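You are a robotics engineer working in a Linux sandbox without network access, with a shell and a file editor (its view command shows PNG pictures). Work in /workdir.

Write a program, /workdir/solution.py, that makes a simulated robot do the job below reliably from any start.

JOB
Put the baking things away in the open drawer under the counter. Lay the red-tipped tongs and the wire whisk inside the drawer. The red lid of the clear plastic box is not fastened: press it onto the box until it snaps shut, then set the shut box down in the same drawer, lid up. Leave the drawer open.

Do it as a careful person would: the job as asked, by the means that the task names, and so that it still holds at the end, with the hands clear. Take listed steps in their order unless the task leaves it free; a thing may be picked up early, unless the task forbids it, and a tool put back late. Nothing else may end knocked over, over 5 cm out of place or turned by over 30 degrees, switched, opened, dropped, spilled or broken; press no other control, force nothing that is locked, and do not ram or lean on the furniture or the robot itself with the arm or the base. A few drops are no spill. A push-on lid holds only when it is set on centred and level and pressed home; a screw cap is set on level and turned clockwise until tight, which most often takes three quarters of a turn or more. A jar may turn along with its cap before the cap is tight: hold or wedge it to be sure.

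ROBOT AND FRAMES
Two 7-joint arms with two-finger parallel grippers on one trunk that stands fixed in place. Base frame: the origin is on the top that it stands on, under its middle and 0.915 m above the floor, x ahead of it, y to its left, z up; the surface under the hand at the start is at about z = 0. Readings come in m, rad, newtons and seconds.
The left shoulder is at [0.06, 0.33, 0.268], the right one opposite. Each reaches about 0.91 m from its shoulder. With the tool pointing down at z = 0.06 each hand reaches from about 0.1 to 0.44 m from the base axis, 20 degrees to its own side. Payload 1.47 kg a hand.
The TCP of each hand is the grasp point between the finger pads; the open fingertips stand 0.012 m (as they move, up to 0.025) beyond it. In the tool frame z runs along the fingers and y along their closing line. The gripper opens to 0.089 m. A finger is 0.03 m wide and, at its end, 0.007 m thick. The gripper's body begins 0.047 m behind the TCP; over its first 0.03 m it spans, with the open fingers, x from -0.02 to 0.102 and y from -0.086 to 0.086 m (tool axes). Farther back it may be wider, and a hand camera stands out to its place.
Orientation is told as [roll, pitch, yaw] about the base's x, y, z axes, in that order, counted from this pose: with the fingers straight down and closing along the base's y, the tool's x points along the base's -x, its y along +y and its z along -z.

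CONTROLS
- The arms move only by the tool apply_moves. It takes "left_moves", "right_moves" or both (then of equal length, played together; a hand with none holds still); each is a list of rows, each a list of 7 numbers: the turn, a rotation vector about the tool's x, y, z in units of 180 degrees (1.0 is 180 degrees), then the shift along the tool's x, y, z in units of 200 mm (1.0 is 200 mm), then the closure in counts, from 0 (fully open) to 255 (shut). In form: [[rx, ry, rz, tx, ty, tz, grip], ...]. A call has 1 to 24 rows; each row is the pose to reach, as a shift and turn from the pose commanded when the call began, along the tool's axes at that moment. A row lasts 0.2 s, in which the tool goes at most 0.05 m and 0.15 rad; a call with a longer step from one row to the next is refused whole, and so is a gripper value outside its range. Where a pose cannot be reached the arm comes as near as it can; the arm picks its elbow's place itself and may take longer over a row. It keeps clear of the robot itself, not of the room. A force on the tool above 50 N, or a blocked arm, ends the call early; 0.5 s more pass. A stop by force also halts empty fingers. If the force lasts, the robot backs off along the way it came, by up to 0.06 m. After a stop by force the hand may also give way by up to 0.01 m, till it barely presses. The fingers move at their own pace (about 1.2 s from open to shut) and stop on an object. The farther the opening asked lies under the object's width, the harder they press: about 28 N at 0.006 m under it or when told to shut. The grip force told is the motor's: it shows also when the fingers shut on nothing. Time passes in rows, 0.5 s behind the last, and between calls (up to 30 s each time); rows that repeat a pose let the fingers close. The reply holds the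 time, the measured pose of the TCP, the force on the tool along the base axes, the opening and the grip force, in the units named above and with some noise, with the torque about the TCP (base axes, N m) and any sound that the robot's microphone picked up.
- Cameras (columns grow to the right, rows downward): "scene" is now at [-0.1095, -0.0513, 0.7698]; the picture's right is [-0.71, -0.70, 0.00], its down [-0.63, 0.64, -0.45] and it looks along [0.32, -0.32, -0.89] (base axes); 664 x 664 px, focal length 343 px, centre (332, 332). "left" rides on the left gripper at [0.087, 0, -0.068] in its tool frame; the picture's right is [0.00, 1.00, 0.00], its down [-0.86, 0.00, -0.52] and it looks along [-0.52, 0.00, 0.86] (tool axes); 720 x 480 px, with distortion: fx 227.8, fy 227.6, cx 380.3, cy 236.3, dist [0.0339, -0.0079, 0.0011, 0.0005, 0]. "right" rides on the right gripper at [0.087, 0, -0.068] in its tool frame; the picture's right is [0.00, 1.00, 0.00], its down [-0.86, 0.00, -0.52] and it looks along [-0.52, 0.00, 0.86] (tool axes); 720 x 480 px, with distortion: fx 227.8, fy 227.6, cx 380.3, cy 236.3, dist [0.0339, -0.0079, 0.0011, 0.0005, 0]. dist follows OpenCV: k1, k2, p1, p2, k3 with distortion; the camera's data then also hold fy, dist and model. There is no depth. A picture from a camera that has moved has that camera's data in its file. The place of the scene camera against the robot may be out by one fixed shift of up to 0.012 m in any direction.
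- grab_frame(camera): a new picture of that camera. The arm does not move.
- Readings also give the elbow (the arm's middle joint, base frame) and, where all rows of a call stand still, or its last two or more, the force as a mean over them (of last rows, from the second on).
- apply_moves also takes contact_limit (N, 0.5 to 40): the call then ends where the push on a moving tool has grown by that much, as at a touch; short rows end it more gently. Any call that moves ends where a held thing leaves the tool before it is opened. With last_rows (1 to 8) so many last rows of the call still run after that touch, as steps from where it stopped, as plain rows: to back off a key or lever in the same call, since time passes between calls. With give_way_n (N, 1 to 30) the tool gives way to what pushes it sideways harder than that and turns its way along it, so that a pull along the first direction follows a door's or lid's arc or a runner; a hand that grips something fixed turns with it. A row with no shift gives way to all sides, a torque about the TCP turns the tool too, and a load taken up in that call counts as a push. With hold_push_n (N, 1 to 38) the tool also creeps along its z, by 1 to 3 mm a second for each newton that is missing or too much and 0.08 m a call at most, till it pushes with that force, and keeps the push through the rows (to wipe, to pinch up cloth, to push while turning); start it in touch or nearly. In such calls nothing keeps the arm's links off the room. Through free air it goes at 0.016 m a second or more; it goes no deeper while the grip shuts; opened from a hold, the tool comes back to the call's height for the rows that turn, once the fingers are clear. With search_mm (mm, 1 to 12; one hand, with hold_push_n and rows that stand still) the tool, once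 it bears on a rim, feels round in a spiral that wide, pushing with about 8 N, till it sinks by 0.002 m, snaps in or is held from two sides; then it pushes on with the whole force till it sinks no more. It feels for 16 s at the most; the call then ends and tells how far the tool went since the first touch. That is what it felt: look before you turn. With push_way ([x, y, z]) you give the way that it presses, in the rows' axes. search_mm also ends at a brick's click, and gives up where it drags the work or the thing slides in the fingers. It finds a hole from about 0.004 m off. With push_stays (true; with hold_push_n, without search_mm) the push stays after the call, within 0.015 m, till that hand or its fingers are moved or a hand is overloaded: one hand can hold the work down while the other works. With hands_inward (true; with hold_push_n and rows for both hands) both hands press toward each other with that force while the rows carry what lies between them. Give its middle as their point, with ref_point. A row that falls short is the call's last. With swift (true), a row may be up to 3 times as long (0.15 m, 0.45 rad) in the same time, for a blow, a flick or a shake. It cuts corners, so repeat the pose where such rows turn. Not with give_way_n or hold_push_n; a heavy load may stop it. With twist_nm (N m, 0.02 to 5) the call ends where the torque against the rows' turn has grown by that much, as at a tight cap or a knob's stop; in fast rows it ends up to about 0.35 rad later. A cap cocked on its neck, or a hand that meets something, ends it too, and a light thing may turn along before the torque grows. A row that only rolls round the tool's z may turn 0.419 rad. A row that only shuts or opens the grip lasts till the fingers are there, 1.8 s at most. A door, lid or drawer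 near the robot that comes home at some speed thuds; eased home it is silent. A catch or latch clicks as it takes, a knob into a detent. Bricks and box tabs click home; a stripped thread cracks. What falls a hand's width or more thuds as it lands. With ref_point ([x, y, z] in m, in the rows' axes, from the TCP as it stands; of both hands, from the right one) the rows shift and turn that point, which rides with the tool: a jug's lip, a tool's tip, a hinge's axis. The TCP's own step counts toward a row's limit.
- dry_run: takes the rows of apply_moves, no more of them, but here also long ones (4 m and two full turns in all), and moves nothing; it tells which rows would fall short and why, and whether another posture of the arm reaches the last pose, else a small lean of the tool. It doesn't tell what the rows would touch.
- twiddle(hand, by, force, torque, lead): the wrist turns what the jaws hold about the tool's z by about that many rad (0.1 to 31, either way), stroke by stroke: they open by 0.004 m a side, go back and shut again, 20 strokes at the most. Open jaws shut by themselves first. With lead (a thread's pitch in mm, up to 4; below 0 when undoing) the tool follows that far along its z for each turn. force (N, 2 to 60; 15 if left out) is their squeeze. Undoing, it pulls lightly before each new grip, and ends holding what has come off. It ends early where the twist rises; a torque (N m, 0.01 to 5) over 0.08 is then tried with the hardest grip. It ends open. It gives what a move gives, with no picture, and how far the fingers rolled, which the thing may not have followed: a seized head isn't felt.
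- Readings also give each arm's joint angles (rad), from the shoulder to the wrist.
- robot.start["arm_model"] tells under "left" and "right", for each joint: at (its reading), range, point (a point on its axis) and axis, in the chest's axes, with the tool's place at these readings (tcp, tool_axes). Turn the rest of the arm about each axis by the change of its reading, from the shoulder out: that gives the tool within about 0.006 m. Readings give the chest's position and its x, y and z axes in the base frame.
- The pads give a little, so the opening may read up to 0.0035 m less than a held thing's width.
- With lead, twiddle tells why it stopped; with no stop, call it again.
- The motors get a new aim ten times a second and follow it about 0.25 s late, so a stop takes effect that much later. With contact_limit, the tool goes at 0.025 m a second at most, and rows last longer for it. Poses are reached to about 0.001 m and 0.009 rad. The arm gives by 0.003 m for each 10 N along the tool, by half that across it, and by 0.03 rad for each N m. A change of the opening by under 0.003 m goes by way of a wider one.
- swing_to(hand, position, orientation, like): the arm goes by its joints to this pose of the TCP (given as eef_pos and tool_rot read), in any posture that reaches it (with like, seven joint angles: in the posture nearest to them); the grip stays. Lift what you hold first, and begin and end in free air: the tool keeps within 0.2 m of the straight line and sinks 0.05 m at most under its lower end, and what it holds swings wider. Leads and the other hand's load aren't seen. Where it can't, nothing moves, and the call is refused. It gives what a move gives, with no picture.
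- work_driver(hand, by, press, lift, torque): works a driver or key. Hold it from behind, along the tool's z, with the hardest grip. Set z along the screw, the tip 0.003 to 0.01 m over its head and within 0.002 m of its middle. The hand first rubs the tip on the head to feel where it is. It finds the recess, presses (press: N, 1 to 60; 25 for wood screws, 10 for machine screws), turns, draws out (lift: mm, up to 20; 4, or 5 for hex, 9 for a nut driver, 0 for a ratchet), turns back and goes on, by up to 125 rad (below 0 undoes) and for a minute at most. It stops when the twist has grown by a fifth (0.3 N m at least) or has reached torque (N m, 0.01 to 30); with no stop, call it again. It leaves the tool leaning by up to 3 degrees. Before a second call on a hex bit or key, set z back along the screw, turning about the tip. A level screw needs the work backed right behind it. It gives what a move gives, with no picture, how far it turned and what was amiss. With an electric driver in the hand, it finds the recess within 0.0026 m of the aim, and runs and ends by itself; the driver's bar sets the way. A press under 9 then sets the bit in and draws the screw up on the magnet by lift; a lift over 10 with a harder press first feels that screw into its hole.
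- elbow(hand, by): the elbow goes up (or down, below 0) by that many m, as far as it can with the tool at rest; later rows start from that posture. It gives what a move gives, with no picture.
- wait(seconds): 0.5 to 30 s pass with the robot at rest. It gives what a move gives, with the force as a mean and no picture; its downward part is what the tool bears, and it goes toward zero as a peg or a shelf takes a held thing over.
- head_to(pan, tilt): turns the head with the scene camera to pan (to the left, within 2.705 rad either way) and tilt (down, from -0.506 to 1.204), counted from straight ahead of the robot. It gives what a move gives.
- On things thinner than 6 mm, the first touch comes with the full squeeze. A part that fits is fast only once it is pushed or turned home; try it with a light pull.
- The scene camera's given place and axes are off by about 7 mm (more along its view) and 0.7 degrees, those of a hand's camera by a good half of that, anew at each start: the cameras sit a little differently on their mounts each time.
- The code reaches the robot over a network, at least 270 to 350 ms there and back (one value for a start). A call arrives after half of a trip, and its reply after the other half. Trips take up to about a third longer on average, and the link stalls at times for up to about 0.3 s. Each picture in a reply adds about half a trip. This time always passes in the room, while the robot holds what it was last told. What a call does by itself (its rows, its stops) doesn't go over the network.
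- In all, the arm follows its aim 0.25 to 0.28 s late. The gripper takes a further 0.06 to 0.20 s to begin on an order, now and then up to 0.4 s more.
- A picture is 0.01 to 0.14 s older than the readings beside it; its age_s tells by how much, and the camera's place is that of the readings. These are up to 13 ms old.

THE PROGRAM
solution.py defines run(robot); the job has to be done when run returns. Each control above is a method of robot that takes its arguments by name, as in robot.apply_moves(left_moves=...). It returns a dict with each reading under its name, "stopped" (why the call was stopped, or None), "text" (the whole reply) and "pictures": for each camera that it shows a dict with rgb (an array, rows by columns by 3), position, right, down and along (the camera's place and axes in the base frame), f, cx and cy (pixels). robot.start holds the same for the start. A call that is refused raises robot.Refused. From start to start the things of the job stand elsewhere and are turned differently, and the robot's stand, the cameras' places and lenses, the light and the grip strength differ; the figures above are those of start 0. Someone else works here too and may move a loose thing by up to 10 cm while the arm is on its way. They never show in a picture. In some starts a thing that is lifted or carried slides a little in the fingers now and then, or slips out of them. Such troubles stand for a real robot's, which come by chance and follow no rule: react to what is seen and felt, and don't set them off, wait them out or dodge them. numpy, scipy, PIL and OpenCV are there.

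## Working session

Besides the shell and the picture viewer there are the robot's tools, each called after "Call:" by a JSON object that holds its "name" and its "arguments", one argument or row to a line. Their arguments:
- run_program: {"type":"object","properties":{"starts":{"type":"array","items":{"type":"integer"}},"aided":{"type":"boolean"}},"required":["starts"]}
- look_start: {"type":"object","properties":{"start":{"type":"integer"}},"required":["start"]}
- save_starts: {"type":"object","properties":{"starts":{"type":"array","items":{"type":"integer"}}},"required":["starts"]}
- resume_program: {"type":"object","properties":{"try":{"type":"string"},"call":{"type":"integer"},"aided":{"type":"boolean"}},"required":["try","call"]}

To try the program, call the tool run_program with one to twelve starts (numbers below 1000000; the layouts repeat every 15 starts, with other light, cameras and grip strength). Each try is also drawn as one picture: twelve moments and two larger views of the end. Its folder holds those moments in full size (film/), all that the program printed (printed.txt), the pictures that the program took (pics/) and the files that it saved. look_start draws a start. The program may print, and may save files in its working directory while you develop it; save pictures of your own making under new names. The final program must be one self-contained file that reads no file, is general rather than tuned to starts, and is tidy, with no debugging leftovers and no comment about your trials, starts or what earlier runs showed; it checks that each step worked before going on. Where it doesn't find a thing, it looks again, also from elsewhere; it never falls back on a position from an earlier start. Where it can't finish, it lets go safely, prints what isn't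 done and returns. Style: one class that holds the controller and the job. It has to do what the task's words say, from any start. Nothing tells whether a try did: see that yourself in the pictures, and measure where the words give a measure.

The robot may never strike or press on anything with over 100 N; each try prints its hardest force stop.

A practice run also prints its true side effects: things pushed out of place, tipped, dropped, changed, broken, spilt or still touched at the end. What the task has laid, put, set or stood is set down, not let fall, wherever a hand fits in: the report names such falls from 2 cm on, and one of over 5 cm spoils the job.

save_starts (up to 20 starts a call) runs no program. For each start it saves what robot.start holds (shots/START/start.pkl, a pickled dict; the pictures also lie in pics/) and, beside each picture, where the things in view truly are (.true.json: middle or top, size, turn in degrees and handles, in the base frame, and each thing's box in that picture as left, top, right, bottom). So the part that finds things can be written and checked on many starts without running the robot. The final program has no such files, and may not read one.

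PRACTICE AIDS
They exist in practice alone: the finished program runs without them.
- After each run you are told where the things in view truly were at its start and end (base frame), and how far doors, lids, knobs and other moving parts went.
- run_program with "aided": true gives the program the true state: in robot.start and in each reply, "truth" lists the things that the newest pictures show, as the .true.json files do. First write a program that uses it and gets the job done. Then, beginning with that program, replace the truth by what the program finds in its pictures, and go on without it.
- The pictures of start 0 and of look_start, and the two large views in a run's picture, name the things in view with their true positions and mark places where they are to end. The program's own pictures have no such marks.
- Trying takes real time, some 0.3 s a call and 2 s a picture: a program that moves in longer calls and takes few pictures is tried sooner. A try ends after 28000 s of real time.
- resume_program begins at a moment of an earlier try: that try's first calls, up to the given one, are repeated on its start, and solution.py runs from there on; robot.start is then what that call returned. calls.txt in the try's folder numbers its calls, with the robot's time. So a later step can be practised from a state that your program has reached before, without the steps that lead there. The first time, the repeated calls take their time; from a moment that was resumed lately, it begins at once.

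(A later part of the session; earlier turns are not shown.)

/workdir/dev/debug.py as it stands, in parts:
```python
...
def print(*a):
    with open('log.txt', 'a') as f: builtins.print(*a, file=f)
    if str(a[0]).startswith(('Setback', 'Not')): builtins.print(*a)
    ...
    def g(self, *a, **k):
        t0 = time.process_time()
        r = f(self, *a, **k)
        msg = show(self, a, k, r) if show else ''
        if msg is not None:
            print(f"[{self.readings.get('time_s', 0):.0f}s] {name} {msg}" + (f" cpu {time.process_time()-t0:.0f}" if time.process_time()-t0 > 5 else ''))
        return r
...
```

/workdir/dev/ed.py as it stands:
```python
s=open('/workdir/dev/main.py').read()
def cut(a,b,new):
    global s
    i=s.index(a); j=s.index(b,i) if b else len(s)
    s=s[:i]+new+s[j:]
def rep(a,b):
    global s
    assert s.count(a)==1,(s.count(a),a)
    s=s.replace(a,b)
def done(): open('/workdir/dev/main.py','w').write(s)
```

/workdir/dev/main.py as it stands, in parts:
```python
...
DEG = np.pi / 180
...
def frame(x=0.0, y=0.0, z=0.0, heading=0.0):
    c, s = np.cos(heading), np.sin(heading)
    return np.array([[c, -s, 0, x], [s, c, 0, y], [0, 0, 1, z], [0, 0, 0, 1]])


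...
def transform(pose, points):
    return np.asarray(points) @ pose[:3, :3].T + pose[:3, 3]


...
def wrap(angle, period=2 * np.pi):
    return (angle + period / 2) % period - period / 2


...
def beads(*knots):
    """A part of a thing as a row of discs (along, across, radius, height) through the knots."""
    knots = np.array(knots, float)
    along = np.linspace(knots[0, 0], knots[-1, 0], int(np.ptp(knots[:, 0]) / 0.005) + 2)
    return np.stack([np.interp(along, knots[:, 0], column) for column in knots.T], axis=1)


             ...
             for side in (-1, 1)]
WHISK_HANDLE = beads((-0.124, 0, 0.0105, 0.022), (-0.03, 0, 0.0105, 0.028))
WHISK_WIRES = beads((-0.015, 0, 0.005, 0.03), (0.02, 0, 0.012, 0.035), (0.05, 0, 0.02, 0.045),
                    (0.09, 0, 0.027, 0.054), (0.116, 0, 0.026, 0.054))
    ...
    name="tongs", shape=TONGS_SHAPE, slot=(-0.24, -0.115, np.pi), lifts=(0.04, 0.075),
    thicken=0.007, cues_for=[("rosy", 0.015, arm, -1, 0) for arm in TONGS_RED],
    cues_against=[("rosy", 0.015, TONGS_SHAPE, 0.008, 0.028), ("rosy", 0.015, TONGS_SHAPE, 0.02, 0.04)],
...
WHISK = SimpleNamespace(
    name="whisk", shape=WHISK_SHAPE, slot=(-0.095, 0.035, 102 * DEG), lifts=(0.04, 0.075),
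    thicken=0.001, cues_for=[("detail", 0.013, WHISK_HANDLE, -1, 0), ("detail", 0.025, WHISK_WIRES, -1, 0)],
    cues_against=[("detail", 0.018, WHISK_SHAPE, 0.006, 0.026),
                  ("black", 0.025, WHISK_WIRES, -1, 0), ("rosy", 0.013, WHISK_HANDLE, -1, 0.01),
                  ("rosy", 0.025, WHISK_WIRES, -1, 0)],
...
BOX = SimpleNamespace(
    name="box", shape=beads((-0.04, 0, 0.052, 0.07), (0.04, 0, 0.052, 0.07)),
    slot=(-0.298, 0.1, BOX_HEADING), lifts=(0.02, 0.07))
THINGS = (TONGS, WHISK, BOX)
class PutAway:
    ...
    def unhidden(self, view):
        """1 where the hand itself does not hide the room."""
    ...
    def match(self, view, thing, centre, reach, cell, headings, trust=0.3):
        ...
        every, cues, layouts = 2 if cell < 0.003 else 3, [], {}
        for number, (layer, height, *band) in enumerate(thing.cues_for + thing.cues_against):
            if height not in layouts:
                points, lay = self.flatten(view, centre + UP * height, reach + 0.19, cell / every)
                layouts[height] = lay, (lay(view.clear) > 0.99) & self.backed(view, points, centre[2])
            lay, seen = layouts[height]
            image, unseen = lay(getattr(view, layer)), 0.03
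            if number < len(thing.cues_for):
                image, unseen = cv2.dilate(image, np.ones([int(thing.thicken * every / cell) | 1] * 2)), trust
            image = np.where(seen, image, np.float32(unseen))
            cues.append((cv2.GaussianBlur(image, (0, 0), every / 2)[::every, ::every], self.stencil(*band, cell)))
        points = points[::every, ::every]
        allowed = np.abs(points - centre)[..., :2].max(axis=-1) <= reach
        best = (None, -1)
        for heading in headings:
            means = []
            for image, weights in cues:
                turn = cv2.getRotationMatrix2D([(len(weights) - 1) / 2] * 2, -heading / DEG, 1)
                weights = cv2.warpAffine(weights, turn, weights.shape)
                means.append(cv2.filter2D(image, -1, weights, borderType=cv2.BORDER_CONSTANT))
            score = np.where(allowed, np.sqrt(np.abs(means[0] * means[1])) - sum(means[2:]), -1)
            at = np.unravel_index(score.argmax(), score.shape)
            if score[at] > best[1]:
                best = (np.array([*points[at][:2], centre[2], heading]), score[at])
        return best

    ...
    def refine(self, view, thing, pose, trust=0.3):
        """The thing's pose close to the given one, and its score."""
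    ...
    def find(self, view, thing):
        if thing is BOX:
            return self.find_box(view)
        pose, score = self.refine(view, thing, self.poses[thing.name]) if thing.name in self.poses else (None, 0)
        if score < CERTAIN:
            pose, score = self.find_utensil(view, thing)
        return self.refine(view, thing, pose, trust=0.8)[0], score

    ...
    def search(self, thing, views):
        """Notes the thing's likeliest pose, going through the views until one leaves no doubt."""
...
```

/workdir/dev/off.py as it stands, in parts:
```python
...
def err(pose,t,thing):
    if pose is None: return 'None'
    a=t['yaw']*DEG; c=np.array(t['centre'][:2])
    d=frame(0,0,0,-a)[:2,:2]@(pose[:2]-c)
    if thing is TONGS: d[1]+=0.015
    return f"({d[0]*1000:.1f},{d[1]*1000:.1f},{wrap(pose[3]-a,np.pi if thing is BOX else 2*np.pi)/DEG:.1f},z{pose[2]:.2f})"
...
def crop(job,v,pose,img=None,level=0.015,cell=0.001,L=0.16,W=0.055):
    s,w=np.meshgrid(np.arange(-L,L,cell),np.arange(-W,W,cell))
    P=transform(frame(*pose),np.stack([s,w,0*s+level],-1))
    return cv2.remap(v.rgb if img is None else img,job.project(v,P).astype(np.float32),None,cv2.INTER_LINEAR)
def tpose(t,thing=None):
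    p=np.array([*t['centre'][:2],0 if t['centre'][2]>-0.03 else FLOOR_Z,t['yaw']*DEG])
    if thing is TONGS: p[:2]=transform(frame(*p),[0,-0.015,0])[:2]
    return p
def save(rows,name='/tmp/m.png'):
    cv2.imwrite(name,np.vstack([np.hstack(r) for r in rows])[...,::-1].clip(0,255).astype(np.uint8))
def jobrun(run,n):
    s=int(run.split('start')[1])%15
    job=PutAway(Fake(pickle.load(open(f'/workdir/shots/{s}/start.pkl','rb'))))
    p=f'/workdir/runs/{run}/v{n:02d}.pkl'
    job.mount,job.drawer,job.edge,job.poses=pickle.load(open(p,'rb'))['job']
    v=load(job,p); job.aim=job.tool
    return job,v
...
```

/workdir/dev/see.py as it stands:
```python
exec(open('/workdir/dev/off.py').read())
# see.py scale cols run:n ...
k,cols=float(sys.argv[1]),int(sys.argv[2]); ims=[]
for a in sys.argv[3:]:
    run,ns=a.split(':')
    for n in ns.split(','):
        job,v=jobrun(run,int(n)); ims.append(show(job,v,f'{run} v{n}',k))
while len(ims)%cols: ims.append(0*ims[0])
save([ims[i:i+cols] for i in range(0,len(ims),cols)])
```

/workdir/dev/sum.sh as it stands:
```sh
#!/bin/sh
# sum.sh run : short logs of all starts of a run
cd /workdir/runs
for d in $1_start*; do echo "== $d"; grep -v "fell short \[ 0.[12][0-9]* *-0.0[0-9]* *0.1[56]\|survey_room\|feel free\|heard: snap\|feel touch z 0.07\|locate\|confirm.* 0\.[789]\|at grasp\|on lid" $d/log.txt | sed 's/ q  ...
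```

```bash
cd /workdir; dev/sum.sh 015; grep -h "at grasp\|on lid" runs/015_start{8,15,26,7}/log.txt | tr '\n' ' '
```

```text
== 015_start10
[39s] plan tongs #0 hold [-0.029  0.     0.031] side 180 lean 15 sway 0 lift 0.040 shares [0.0, 1.0] turn 14 to (0.471,-0.574,-0.12,180)
[53s] take width 0.0127
[64s] feel touch z -0.1253 short 8.4 w 0.0127
[85s] plan whisk #0 hold [-0.055  0.     0.027] side -0 lean 0 sway 0 lift 0.040 shares [-0.0, 1.0] turn -14 to (0.616,-0.425,-0.12,102)
[99s] take width 0.0198
[113s] feel touch z -0.1285 short 8.0 w 0.0198
[172s] plan box #0 hold [0.053 0.    0.024] side -0 lean 70 sway 0 lift 0.020 shares [0.0, 1.0] turn 3 to (0.413,-0.359,-0.12,-50)
[183s] take width 0.0783
[193s] feel touch z -0.1326 short 6.9 w 0.0783
== 015_start15
[36s] plan tongs #0 hold [-0.025  0.     0.027] side -0 lean 0 sway 0 lift 0.040 shares [-0.0, 1.0] turn -13 to (0.472,-0.574,-0.12,180)
[49s] take width 0.0002
Setback while trying to lay the tongs in the drawer: the fingers shut beside the tongs.
[74s] plan tongs #0 hold [-0.025  0.     0.027] side -0 lean 0 sway 0 lift 0.040 shares [0.0, 1.0] turn 17 to (0.472,-0.574,-0.12,180)
[87s] take width 0.0130
[98s] feel touch z -0.1285 short 8.0 w 0.0130
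[118s] plan whisk #0 hold [-0.045  0.     0.032] side -0 lean 30 sway 0 lift 0.040 shares [-0.0, 1.0] turn -102 to (0.616,-0.423,-0.12,102)
[131s] take width 0.0206
[147s] feel touch z -0.1252 short 7.2 w 0.0206
[201s] plan box #0 hold [0.053 0.    0.024] side -0 lean 70 sway 0 lift 0.070 shares [-0.0, 1.0] turn -2 to (0.413,-0.359,-0.12,-50)
[211s] take width 0.0783
[222s] feel touch z -0.1316 short 7.9 w 0.0783
== 015_start16
[37s] plan tongs #0 hold [-0.025  0.     0.027] side 180 lean 0 sway 0 lift 0.040 shares [-0.0, 1.0] turn -174 to (0.467,-0.574,-0.12,180)
[51s] take width 0.0130
[67s] feel touch z -0.1283 short 8.3 w 0.0130
[88s] plan whisk #0 hold [-0.055  0.     0.027] side 180 lean 0 sway 0 lift 0.040 shares [0.0, 1.0] turn 151 to (0.612,-0.424,-0.12,462)
[100s] take width 0.0202
[117s] feel touch z -0.1289 short 7.7 w 0.0202
[172s] plan box #0 hold [0.053 0.    0.024] side -0 lean 70 sway 0 lift 0.020 shares [0.0, 1.0] turn 3 to (0.409,-0.359,-0.12,-50)
[182s] take width 0.0790
[193s] feel touch z -0.1311 short 8.6 w 0.0790
== 015_start20
[34s] plan tongs #0 hold [-0.035  0.     0.032] side 180 lean 30 sway 0 lift 0.040 shares [-0.0, 1.0] turn -14 to (0.466,-0.571,-0.12,180)
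[49s] take width 0.0127
[59s] feel touch z -0.1244 short 8.0 w 0.0127
[80s] plan whisk #0 hold [-0.055  0.     0.027] side 180 lean 0 sway 0 lift 0.040 shares [0.0, 1.0] turn 156 to (0.612,-0.422,-0.12,462)
[94s] take width 0.0202
[110s] feel touch z -0.1292 short 7.4 w 0.0202
[168s] plan box #0 hold [0.053 0.    0.024] side -0 lean 70 sway 0 lift 0.020 shares [0.0, 1.0] turn 2 to (0.409,-0.356,-0.12,-50)
[180s] take width 0.0788
[190s] feel touch z -0.1305 short 9.0 w 0.0788
== 015_start26
[36s] reachable NO legs 1
[43s] plan tongs #1 hold [-0.015  0.     0.032] side -0 lean 30 sway 0 lift 0.075 shares [-0.0, 1.0] turn -8 to (0.471,-0.575,-0.12,180)
[56s] take width 0.0000
Setback while trying to lay the tongs in the drawer: the fingers shut beside the tongs.
[81s] plan tongs #1 hold [0.017 0.003 0.034] side -0 lean 30 sway -8 lift 0.075 shares [-0.0, 1.0] turn -32 to (0.471,-0.562,-0.12,180)
[95s] take width 0.0118
   ! apply_moves stopped in row 20 (right hand): the held thing left the tool [] [ 0.1739 -0.5008  0.1083]
Setback while trying to lay the tongs in the drawer: the tongs slipped out of the fingers.
[124s] plan tongs #0 hold [-0.021  0.     0.031] side -0 lean 15 sway 0 lift 0.075 shares [-0.0, 1.0] turn -34 to (0.471,-0.575,-0.12,180)
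[138s] take width 0.0130
[152s] feel touch z -0.1252 short 8.3 w 0.0130
[171s] plan whisk #0 hold [-0.055  0.     0.027] side -0 lean 0 sway 0 lift 0.040 shares [-0.0, 1.0] turn -81 to (0.616,-0.425,-0.12,102)
[184s] take width 0.0201
[196s] feel touch z -0.1287 short 7.9 w 0.0201
[254s] plan box #0 hold [0.053 0.    0.024] side -0 lean 70 sway 0 lift 0.020 shares [0.0, 1.0] turn 2 to (0.413,-0.360,-0.12,-50)
[264s] take width 0.0788
[274s] feel touch z -0.1255 short 14.0 w 0.0781
[275s] feel touch z -0.1316 short 8.0 w 0.0781
== 015_start29
[40s] plan tongs #0 hold [-0.029  0.     0.031] side 180 lean 15 sway 0 lift 0.075 shares [-0.0, 1.0] turn -179 to (0.471,-0.574,-0.12,-180)
[55s] take width 0.0130
[73s] feel touch z -0.1235 short 10.0 w 0.0130
[102s] plan whisk #0 hold [-0.045  0.     0.032] side -0 lean 30 sway 0 lift 0.040 shares [-0.0, 1.0] turn -171 to (0.615,-0.424,-0.12,102)
[115s] take width 0.0203
[130s] feel touch z -0.1234 short 9.0 w 0.0199
[184s] plan box #0 hold [0.053 0.    0.024] side -0 lean 70 sway 0 lift 0.020 shares [-0.0, 1.0] turn -2 to (0.412,-0.359,-0.12,-50)
[194s] take width 0.0785
[205s] feel touch z -0.1318 short 7.7 w 0.0785
== 015_start7
[41s] plan tongs #0 hold [-0.015  0.     0.032] side -0 lean 30 sway 0 lift 0.075 shares [-0.0, 1.0] turn -11 to (0.473,-0.574,-0.12,180)
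[55s] take width 0.0129
[70s] feel touch z -0.1246 short 7.8 w 0.0129
[89s] plan whisk #0 hold [-0.055  0.     0.027] side -0 lean 0 sway 0 lift 0.040 shares [0.0, 1.0] turn 26 to (0.618,-0.424,-0.12,102)
[102s] take width 0.0200
[114s] feel touch z -0.1278 short 8.8 w 0.0200
[170s] plan box #0 hold [0.053 0.    0.024] side -0 lean 70 sway 0 lift 0.020 shares [0.0, 1.0] turn 2 to (0.403,-0.372,-0.12,-50)
[180s] take width 0.0783
[191s] feel touch z -0.1324 short 7.1 w 0.0783
== 015_start8
[36s] plan tongs #0 hold [-0.025  0.     0.027] side 180 lean 0 sway 0 lift 0.075 shares [-0.0, 1.0] turn -20 to (0.417,-0.574,-0.12,181)
[50s] take width 0.0134
[61s] feel touch z -0.1288 short 7.7 w 0.0134
[90s] plan whisk #0 hold [-0.045  0.     0.032] side -0 lean 30 sway 0 lift 0.040 shares [0.0, 1.0] turn 142 to (0.561,-0.423,-0.12,462)
   confirm v10 whisk 0.16 shift [-16. -14.   6.] err(-62,46,35)
Setback while trying to lay the whisk in the drawer: the whisk did not stay in place.
[118s] plan whisk #0 hold [-0.051  0.     0.031] side -0 lean 15 sway 0 lift 0.040 shares [0.0, 1.0] turn 168 to (0.561,-0.423,-0.12,462)
[130s] take width 0.0202
[146s] feel touch z -0.1265 short 7.0 w 0.0202
[199s] plan box #0 hold [0.053 0.    0.024] side -0 lean 70 sway 0 lift 0.020 shares [-0.0, 1.0] turn -2 to (0.357,-0.360,-0.12,-50)
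[208s] take width 0.0784
[219s] feel touch z -0.1321 short 7.5 w 0.0784
   at grasp v7    at grasp v14    on lid v18    on lid v21    at grasp v24    at grasp v7    at grasp v11    at grasp v15    on lid v19    on lid v22    at grasp v25    at grasp v7    at grasp v11    at grasp v15    at grasp v19    on lid v23    on lid v26    at grasp v29    at grasp v7    at grasp v11    on lid v15    on lid v18    at grasp v21 
```

```bash
cd /workdir; python3 dev/see.py 0.55 4 015_start15:7,11,15,19,22,25 015_start8:14,25 015_start7:7,11 015_start26:7,11
```

```text
(no output)
```

View /tmp/m.png

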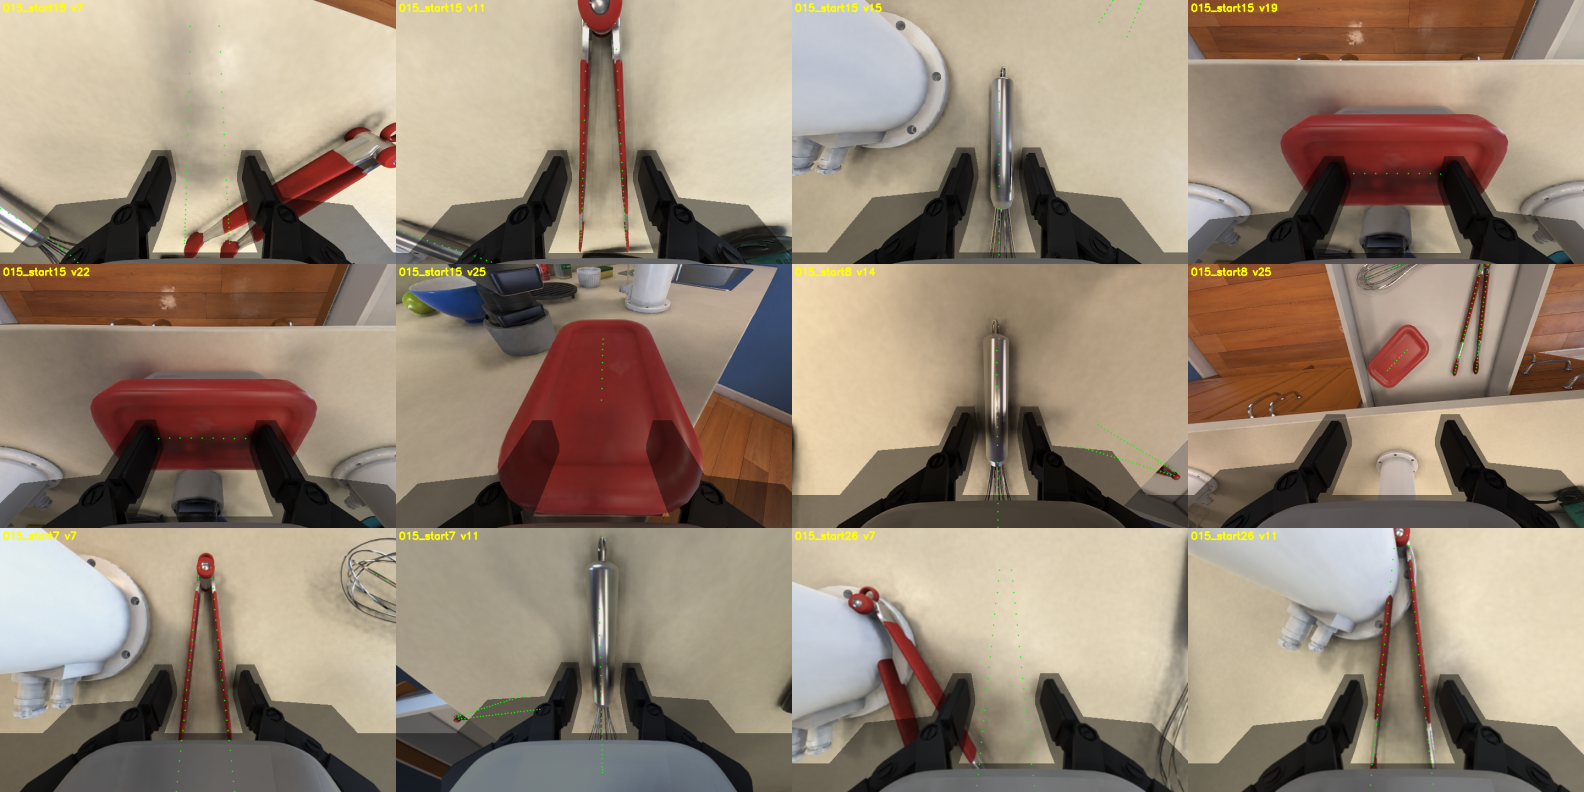

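```bash
cd /workdir; cat > /tmp/g.py <<'EOF'
exec(open('/workdir/dev/off.py').read())
import re,glob
def cases(runs):
    for d in sorted(sum((glob.glob(f'/workdir/runs/{r}_start*') for r in runs),[])):
        name=None
        for l in open(d+'/log.txt'):
            m=re.search(r'confirm v(\d+) (\w+)',l)
            if m: name=m[2]; yield d.split('/')[-1],int(m[1]),name,'hover'
            m=re.search(r'(at grasp|on lid) v(\d+)',l)
            if m: yield d.split('/')[-1],int(m[2]),name,m[1]
TH={t.name:t for t in THINGS}
if __name__=='__main__':
  for run,n,name,kind in cases(['015']):
    if kind=='hover': continue
    job,v=jobrun(run,n); th=TH[name]; p0=job.poses[name]
    t=v.truth.get({'box':'lid'}.get(name,name))
    p,s=job.refine(v,th,p0,trust=0.8)
    line=f"{run[4:]} v{n} {name} {kind} true {err(p0,t,th) if t else '-'} score {s:.2f} shift {((p-p0)*[1000,1000,0,57])[[0,1,3]].round()}"
    if th is not BOX:
        line+=' along '+str([round(float(job.refine(v,th,np.r_[transform(frame(*p0),[d,0,0]),p0[3]],trust=0.8)[1]),2) for d in (-0.09,-0.05,0.05,0.09)])
    print(line)
EOF
python3 /tmp/g.py
```

```text
start10 v7 tongs at grasp true (-1.5,0.3,-0.0,z0.00) score 0.85 shift [0. 0. 0.] along [0.61, 0.67, 0.65, 0.44]
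start10 v11 whisk at grasp true (15.1,-0.7,-0.0,z0.00) score 0.73 shift [  6. -12.   1.] along [0.58, 0.67, 0.71, 0.72]
start10 v15 box on lid true (-0.8,1.4,-0.1,z0.00) score 0.88 shift [ 0.  0. -0.]
start10 v18 box on lid true (0.2,1.7,-0.1,z0.00) score 0.88 shift [-0.  0. -0.]
start10 v21 box at grasp true (2.6,0.5,0.7,z0.00) score 0.82 shift [ 1. -1. -0.]
start15 v7 tongs at grasp true (-16.5,-77.4,30.0,z0.00) score 0.25 shift [-14. -14.  -3.] along [0.4, 0.29, 0.36, 0.48]
start15 v11 tongs at grasp true (2.6,0.5,-0.0,z0.00) score 0.85 shift [-2.  0.  0.] along [0.61, 0.66, 0.57, 0.37]
start15 v15 whisk at grasp true (3.2,-3.1,1.0,z0.00) score 0.72 shift [-2. -2.  0.] along [0.37, 0.59, 0.73, 0.72]
start15 v19 box on lid true (0.6,1.5,0.1,z0.00) score 0.85 shift [0. 0. 0.]
start15 v22 box on lid true (-0.6,1.7,0.3,z0.00) score 0.86 shift [0. 1. 0.]
start15 v25 box at grasp true (1.5,0.3,0.8,z0.00) score 0.82 shift [-0. -1. -0.]
start16 v7 tongs at grasp true (-5.2,-0.2,0.0,z0.00) score 0.84 shift [-4.  0.  0.] along [0.52, 0.64, 0.68, 0.48]
start16 v11 whisk at grasp true (-1.5,-1.1,0.0,z0.00) score 0.59 shift [ 12. -14.   1.] along [0.35, 0.4, 0.71, 0.71]
start16 v15 box on lid true (0.6,2.6,-0.0,z0.00) score 0.88 shift [ 1.  0. -0.]
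start16 v18 box on lid true (-0.1,2.9,-0.2,z0.00) score 0.86 shift [ 1.  0. -1.]
start16 v21 box at grasp true (0.5,-0.1,0.4,z0.00) score 0.85 shift [-1.  1.  0.]
start20 v7 tongs at grasp true (-3.7,0.1,0.0,z0.00) score 0.86 shift [-2.  0.  0.] along [0.63, 0.63, 0.66, 0.4]
start20 v11 whisk at grasp true (2.7,-0.7,0.0,z0.00) score 0.58 shift [ 10. -14.   0.] along [0.25, 0.32, 0.71, 0.71]
start20 v15 box on lid true (1.1,2.2,-0.2,z0.00) score 0.88 shift [ 0. -1. -0.]
start20 v18 box on lid true (0.1,2.4,-0.1,z0.00) score 0.87 shift [ 1. -0. -0.]
start20 v21 box at grasp true (1.2,0.3,0.9,z0.00) score 0.86 shift [-0.  0. -0.]
start26 v7 tongs at grasp true (11.7,67.4,-24.0,z0.00) score 0.26 shift [-16.  14.   2.] along [0.31, 0.25, 0.44, 0.58]
start26 v11 tongs at grasp true (-1.0,-0.3,0.0,z0.00) score 0.82 shift [2. 0. 1.] along [0.72, 0.69, 0.66, 0.51]
start26 v15 tongs at grasp true (3.4,0.3,0.0,z0.00) score 0.85 shift [2. 0. 1.] along [0.59, 0.72, 0.62, 0.58]
start26 v19 whisk at grasp true (-1.8,-0.2,0.0,z0.00) score 0.72 shift [2. 0. 0.] along [0.45, 0.58, 0.62, 0.66]
start26 v23 box on lid true (0.4,1.6,0.0,z0.00) score 0.87 shift [ 0.  0. -0.]
start26 v26 box on lid true (-0.4,2.3,0.2,z0.00) score 0.87 shift [ 1.  0. -0.]
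start26 v29 box at grasp true (2.7,0.5,1.0,z0.00) score 0.83 shift [ 0. -1. -0.]
start29 v7 tongs at grasp true (-0.7,-0.3,1.0,z0.00) score 0.85 shift [0. 0. 0.] along [0.58, 0.66, 0.64, 0.42]
start29 v11 whisk at grasp true (1.2,-1.1,1.0,z0.00) score 0.72 shift [  2. -10.   0.] along [0.27, 0.52, 0.74, 0.7]
start29 v15 box on lid true (0.9,2.1,0.1,z0.00) score 0.89 shift [ 0. -1. -0.]
start29 v18 box on lid true (0.9,2.0,-0.0,z0.00) score 0.89 shift [ 0. -1. -0.]
start29 v21 box at grasp true (0.6,0.1,1.1,z0.00) score 0.87 shift [-0. -0. -0.]
start7 v7 tongs at grasp true (1.0,0.4,0.0,z0.00) score 0.85 shift [2. 0. 0.] along [0.51, 0.66, 0.68, 0.64]
start7 v11 whisk at grasp true (17.5,-2.8,1.0,z0.00) score 0.74 shift [ -4. -10.   0.] along [0.6, 0.68, 0.74, 0.71]
start7 v15 box on lid true (-0.4,1.7,0.1,z0.00) score 0.88 shift [-1.  1. -0.]
start7 v18 box on lid true (0.3,1.5,-0.1,z0.00) score 0.88 shift [-0.  1.  0.]
start7 v21 box at grasp true (1.2,-0.1,0.3,z0.00) score 0.79 shift [ 0. -0. -1.]
start8 v7 tongs at grasp true (-5.7,1.1,0.0,z0.00) score 0.87 shift [-2.  0. -1.] along [0.54, 0.68, 0.72, 0.48]
start8 v14 whisk at grasp true (2.7,-1.8,2.0,z0.00) score 0.75 shift [-2.  4.  0.] along [0.44, 0.61, 0.7, 0.68]
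start8 v18 box on lid true (1.1,2.6,0.6,z0.00) score 0.91 shift [ 1. -0. -0.]
start8 v21 box on lid true (0.5,2.6,0.6,z0.00) score 0.90 shift [1. 0. 0.]
start8 v24 box at grasp true (1.8,0.7,1.6,z0.00) score 0.86 shift [-0.  0. -1.]
```

```bash
cd /workdir; cp dev/main.py dev/main_v1.py; python3 - <<'EOF'
exec(open('dev/ed.py').read())
rep('''WHISK_HANDLE = beads((-0.124, 0, 0.0105, 0.022), (-0.03, 0, 0.0105, 0.028))
''','''WHISK_HANDLE = beads((-0.114, 0, 0.0105, 0.022), (-0.03, 0, 0.0105, 0.028))
''') if 0 else None
rep('''    thicken=0.007, cues_for=''','''    thicken=(0.007, 0), cues_for=''')
rep('''    thicken=0.001, cues_for=[("detail", 0.013, WHISK_HANDLE, -1, 0), ("detail", 0.025, WHISK_WIRES, -1, 0)],''',
'''    thicken=(0.013, 0.013),
    cues_for=[("detail", 0.013, WHISK_HANDLE[:5], -1, 0), ("detail", 0.013, WHISK_HANDLE[5:], -1, 0),
              ("detail", 0.025, WHISK_WIRES, -1, 0)],''')
rep('''                image, unseen = cv2.dilate(image, np.ones([int(thing.thicken * every / cell) | 1] * 2)), trust
''','''                grow, shrink = (np.ones([int(size * every / cell) | 1] * 2) for size in thing.thicken)
                image, unseen = cv2.erode(cv2.dilate(image, grow), shrink), trust
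''')
rep('''            score = np.where(allowed, np.sqrt(np.abs(means[0] * means[1])) - sum(means[2:]), -1)
''','''            count = len(thing.cues_for)
            score = np.where(allowed, np.abs(np.prod(means[:count], axis=0)) ** (1 / count) - sum(means[count:]), -1)
''')
done()
EOF
cat > /tmp/g2.py <<'EOF'
exec(open('/tmp/g.py').read().split("if __name__")[0])
if len(sys.argv)>1: exec(open(sys.argv[1]).read())
for K in ('hover','at grasp'):
  R=[]
  for run,n,name,kind in cases(['013','015']):
    if kind!=K or name!='whisk': continue
    job,v=jobrun(run,n); th=WHISK; t=v.truth.get(name)
    if t is None: continue
    p0=tpose(t); p,s=job.refine(v,th,p0,trust=0.8)
    e=frame(0,0,0,-p0[3])[:2,:2]@(p-p0)[:2]*1000
    R.append([s,*e,(p-p0)[3]/DEG]+[job.refine(v,th,np.r_[transform(frame(*p0),[d,0,0]),p0[3]],trust=0.8)[1] for d in (-0.09,-0.05,0.05,0.09)])
  print(K); print(np.array(R).round(2))
EOF
python3 /tmp/g2.py
```

```text
hover
[[ 0.73  0.    0.    0.    0.5   0.44  0.42  0.31]
 [ 0.86 15.23  0.05  0.    0.5   0.45  0.82  0.59]
 [ 0.72 -4.   -0.    0.    0.5   0.41  0.41  0.32]
 [ 0.74  0.    0.    0.    0.47  0.35  0.48  0.35]
 [ 0.74 13.98 -0.73 -1.    0.51  0.56  0.77  0.56]
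 [ 0.71 14.45 -1.76  1.    0.18  0.45  0.76  0.74]
 [ 0.81 -1.41 -2.45  1.    0.48  0.45  0.68  0.61]
 [ 0.78  0.    0.    1.    0.52  0.48  0.72  0.49]
 [ 0.85 15.21 -0.74  0.    0.5   0.45  0.79  0.55]
 [ 0.91  5.44 -2.54  1.    0.12  0.48  0.85  0.73]
 [ 0.71 -5.64 -0.49  1.    0.14  0.56  0.7   0.75]
 [ 0.78 16.06 -1.48 -1.   -0.04  0.56  0.78  0.74]
 [ 0.72 -2.    0.1   0.    0.46  0.4   0.4   0.28]
 [ 0.88  1.86 -2.13  0.   -0.07  0.46  0.81  0.71]
 [ 0.84 15.08 -2.17  1.    0.5   0.42  0.8   0.71]
 [ 0.82 -1.5  -3.71  0.    0.08  0.51  0.76  0.72]
 [ 0.91  3.71 -1.5   2.    0.33  0.41  0.81  0.71]]
at grasp
[[ 0.83  3.6  -1.75  0.    0.66  0.67  0.76  0.76]
 [ 0.8   5.44 -2.54  1.    0.37  0.47  0.79  0.78]
 [ 0.63 21.01  3.26  2.    0.49  0.49  0.81  0.8 ]
 [ 0.65 18.35  1.8   1.    0.38  0.37  0.79  0.79]
 [ 0.79  0.    0.    1.    0.55  0.56  0.7   0.61]
 [ 0.8   9.98 -0.7   1.    0.21  0.33  0.79  0.74]
 [ 0.78  6.83 -2.31  0.    0.65  0.66  0.79  0.79]
 [ 0.8   3.71 -1.5   2.    0.47  0.43  0.78  0.74]]
```

```bash
cd /workdir; cat > /tmp/g3.py <<'EOF'
exec(open('/tmp/g.py').read().split("if __name__")[0])
rows=[]
for run,n,name,kind in cases(['015']):
    if name!='whisk': continue
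    job,v=jobrun(run,n); t=v.truth.get(name); p0=tpose(t)
    k=dict(L=0.2,W=0.04)
    c=crop(job,v,p0,v.clear,**k)[...,None]
    d=crop(job,v,p0,v.detail,**k); d=cv2.erode(cv2.dilate(d,np.ones((13,13))),np.ones((13,13)))
    a=crop(job,v,p0,**k); b=d[...,None]*255*np.ones(3)*c+(1-c)*np.array([0,0,120])
    for im in (a,b):
        for s in (-0.124,-0.03): im[:12,int((s+0.2)*1000)]=(255,0,0)
    rows.append([a,b])
rows=rows[:16]
save([rows[i]+rows[i+1] for i in range(0,len(rows)-1,2)])
EOF
python3 /tmp/g3.py
```

```text
(no output)
```

View /tmp/m.png

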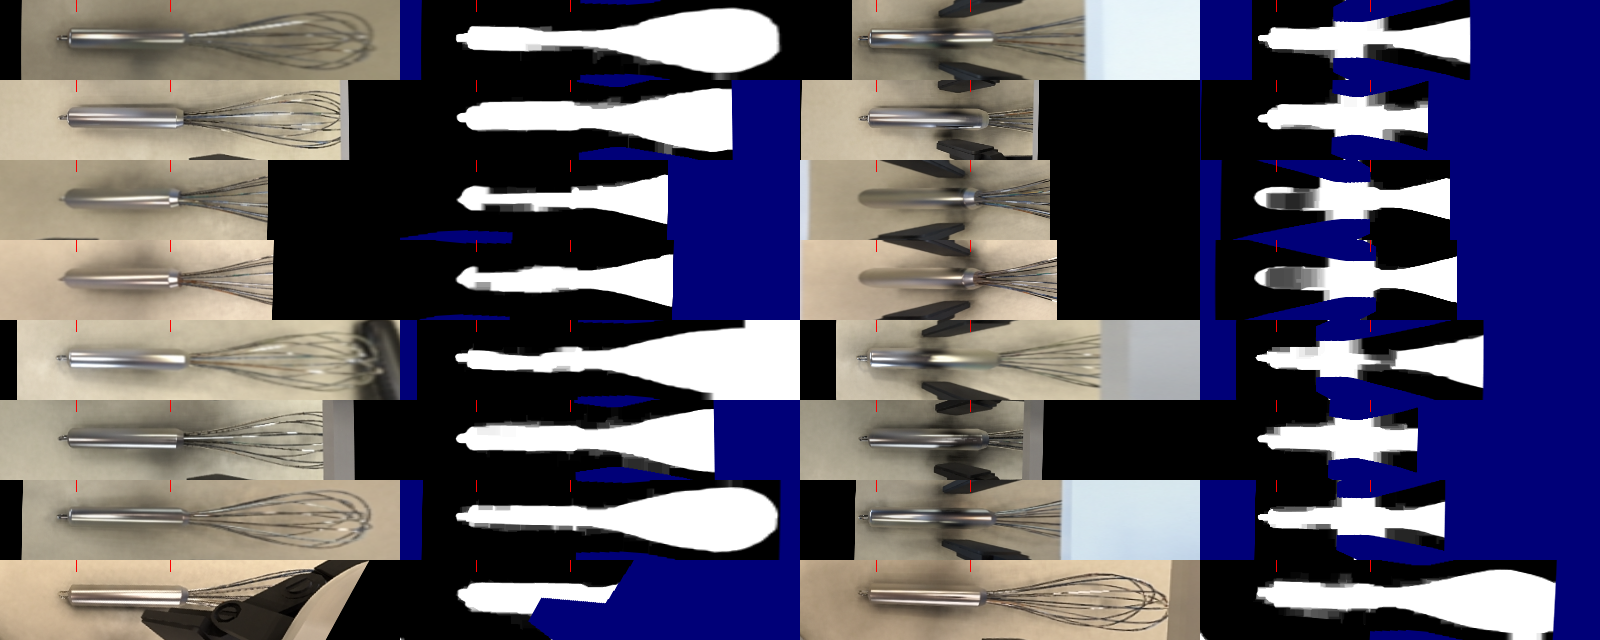

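```bash
cd /workdir; grep -h confirm runs/01[35]_start*/log.txt | awk '{print $3,$4}' | sort | awk '{a[$1]=a[$1]" "$2} END{for(k in a) print k,a[k]}' | cut -c1-400
cat > /tmp/reg.py <<'EOF'
exec(open('/workdir/dev/off.py').read())
import re,glob
if len(sys.argv)>1: exec(open(sys.argv[1]).read())
from multiprocessing import Pool
def work(d):
    run=d.split('/')[-1]; out=[]
    ns=[1,2]+[int(m[1]) for l in open(d+'/log.txt') for m in [re.search(r'locate v(\d+) whisk',l)] if m]
    base,_=jobrun(run,5)
    for n in ns:
        job,v=jobrun(run,n)
        if n<5: job.mount,job.drawer,job.edge=base.mount,base.drawer,base.edge; v.clear=job.unhidden(v)
        job.poses={}; t=v.truth.get('whisk')
        p,s=job.find(v,WHISK)
        if t is None: out.append((n<5,False,s,9,9,9)); continue
        p0=tpose(t); e=frame(0,0,0,-p0[3])[:2,:2]@(p-p0)[:2]*1000; a=wrap(p[3]-p0[3])/DEG
        out.append((n<5,abs(e).max()<25 and abs(a)<10 and p[2]==p0[2],s,*e,a))
    return out
if __name__=='__main__':
    D=[d for r in ('013','015') for d in sorted(glob.glob(f'/workdir/runs/{r}_start*')) if d[-10:]!='013_start7']
    R=np.array([x for o in Pool(2).map(work,D) for x in o],float)
    for far in (1,0):
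        a=R[R[:,0]==far]; g=a[a[:,1]==1]
        print('far' if far else 'near',len(a),'good',len(g),'scores',np.sort(g[:,2])[:8].round(2),np.median(g[:,2]).round(2),'maxerr',abs(g[:,3:]).max(0).round(1),'rms',np.sqrt((g[:,3:]**2).mean(0)).round(1),'bad',np.sort(a[a[:,1]==0][:,2]).round(2))
EOF
export OMP_NUM_THREADS=1; python3 /tmp/reg.py; python3 /tmp/reg.py dev/main_v1.py
```

```text
tongs  0.86 0.86 0.87 0.87 0.87 0.87 0.87 0.87 0.88 0.88 0.88 0.88 0.88 0.88 0.89 0.89 0.89 0.89 0.90 0.90 0.91
box  0.81 0.82 0.85 0.85 0.85 0.85 0.86 0.86 0.86 0.86 0.86 0.86 0.86 0.86 0.86 0.86 0.87 0.87 0.87 0.87 0.87 0.87 0.87 0.87 0.87 0.87 0.87 0.87 0.87 0.87 0.87 0.87 0.87 0.88 0.90 0.90 0.90 0.90 0.90 0.90 0.90 0.91 0.91 0.91 0.91 0.91 0.91 0.91 0.92 0.92 0.92 0.92 0.92 0.92 0.93 0.93 0.93 0.94 0.95 0.95 0.95 0.95 0.95 0.95 0.95 0.95 0.96
whisk  0.16 0.70 0.72 0.73 0.73 0.74 0.75 0.77 0.78 0.80 0.81 0.84 0.85 0.86 0.87 0.91 0.91
far 28 good 28 scores [0.65 0.73 0.81 0.81 0.84 0.84 0.85 0.85] 0.88 maxerr [6.7 4.5 3. ] rms [3.4 2.  1.5] bad []
near 30 good 30 scores [0.79 0.81 0.82 0.82 0.84 0.85 0.87 0.87] 0.88 maxerr [19.2  4.8  4. ] rms [5.6 2.4 1.6] bad []
far 28 good 28 scores [0.66 0.73 0.81 0.81 0.84 0.84 0.84 0.85] 0.88 maxerr [9.6 4.5 4. ] rms [4.  1.9 1.6] bad []
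near 30 good 30 scores [0.81 0.82 0.82 0.84 0.84 0.86 0.86 0.87] 0.88 maxerr [9.5 4.8 4. ] rms [4.4 2.3 1.7] bad []
```

```bash
cd /workdir; export OMP_NUM_THREADS=1; for v in "0.001,0.001" "0.007,0.007"; do echo "WHISK.thicken=($v)" > /tmp/var.py; echo $v; python3 /tmp/reg.py /tmp/var.py; python3 /tmp/g2.py /tmp/var.py | awk '/at grasp/{p=1} p' ; done
```

```text
0.001,0.001
far 28 good 28 scores [0.65 0.73 0.81 0.81 0.84 0.84 0.85 0.85] 0.88 maxerr [6.7 4.5 3. ] rms [3.4 2.  1.5] bad []
near 30 good 30 scores [0.79 0.81 0.82 0.82 0.84 0.84 0.86 0.87] 0.88 maxerr [19.1  4.8  4. ] rms [5.6 2.5 1.6] bad []
at grasp
[[  0.7    0.92  -2.67   0.     0.6    0.61   0.72   0.72]
 [  0.72  -0.85  -1.81   1.     0.34   0.42   0.76   0.75]
 [  0.44 -14.09  -1.23   2.     0.41   0.35   0.72   0.73]
 [  0.4   17.2    0.16  -1.     0.31   0.21   0.73   0.74]
 [  0.68  -2.     0.1    0.     0.51   0.52   0.64   0.57]
 [  0.67  13.97  -0.98   0.     0.19   0.29   0.78   0.74]
 [  0.71  15.08  -2.17   0.     0.61   0.62   0.77   0.77]
 [  0.77  -0.75  -1.85   2.     0.45   0.4    0.74   0.69]]
0.007,0.007
far 28 good 28 scores [0.65 0.73 0.81 0.81 0.84 0.84 0.85 0.85] 0.88 maxerr [6.7 4.5 3. ] rms [3.4 2.  1.5] bad []
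near 30 good 30 scores [0.79 0.81 0.82 0.82 0.84 0.85 0.86 0.87] 0.88 maxerr [19.1  4.8  4. ] rms [5.6 2.5 1.6] bad []
at grasp
[[ 0.81 -0.88 -1.8   0.    0.64  0.65  0.74  0.73]
 [ 0.79  5.44 -2.54  1.    0.35  0.46  0.79  0.77]
 [ 0.53 21.01  3.26  2.    0.44  0.41  0.79  0.78]
 [ 0.52 18.35  1.8   0.    0.35  0.29  0.79  0.79]
 [ 0.7  -2.    0.1   0.    0.51  0.53  0.66  0.58]
 [ 0.73 13.97 -0.98  0.    0.2   0.31  0.78  0.74]
 [ 0.76  6.83 -2.31  0.    0.64  0.64  0.78  0.77]
 [ 0.78 -0.75 -1.85  2.    0.46  0.42  0.75  0.7 ]]
```

```bash
cd /workdir; export OMP_NUM_THREADS=1; sed -i 's/out.append((n<5,abs(e)/abs(e[0])>8 and print(run,n,p0.round(2),e.round(),round(s,2)); out.append((n<5,abs(e)/' /tmp/reg.py; python3 /tmp/reg.py
```

```text
013_start2 11 [ 0.19 -0.59  0.   -3.09] [19. -3.] 0.79
015_start20 12 [ 0.61 -0.42 -0.16  1.76] [ 8. -2.] 0.88
015_start8 15 [ 0.56 -0.43 -0.16  1.75] [10. -3.] 0.85
far 28 good 28 scores [0.65 0.73 0.81 0.81 0.84 0.84 0.85 0.85] 0.88 maxerr [6.7 4.5 3. ] rms [3.4 2.  1.5] bad []
near 30 good 30 scores [0.79 0.81 0.82 0.82 0.84 0.85 0.87 0.87] 0.88 maxerr [19.2  4.8  4. ] rms [5.6 2.4 1.6] bad []
```

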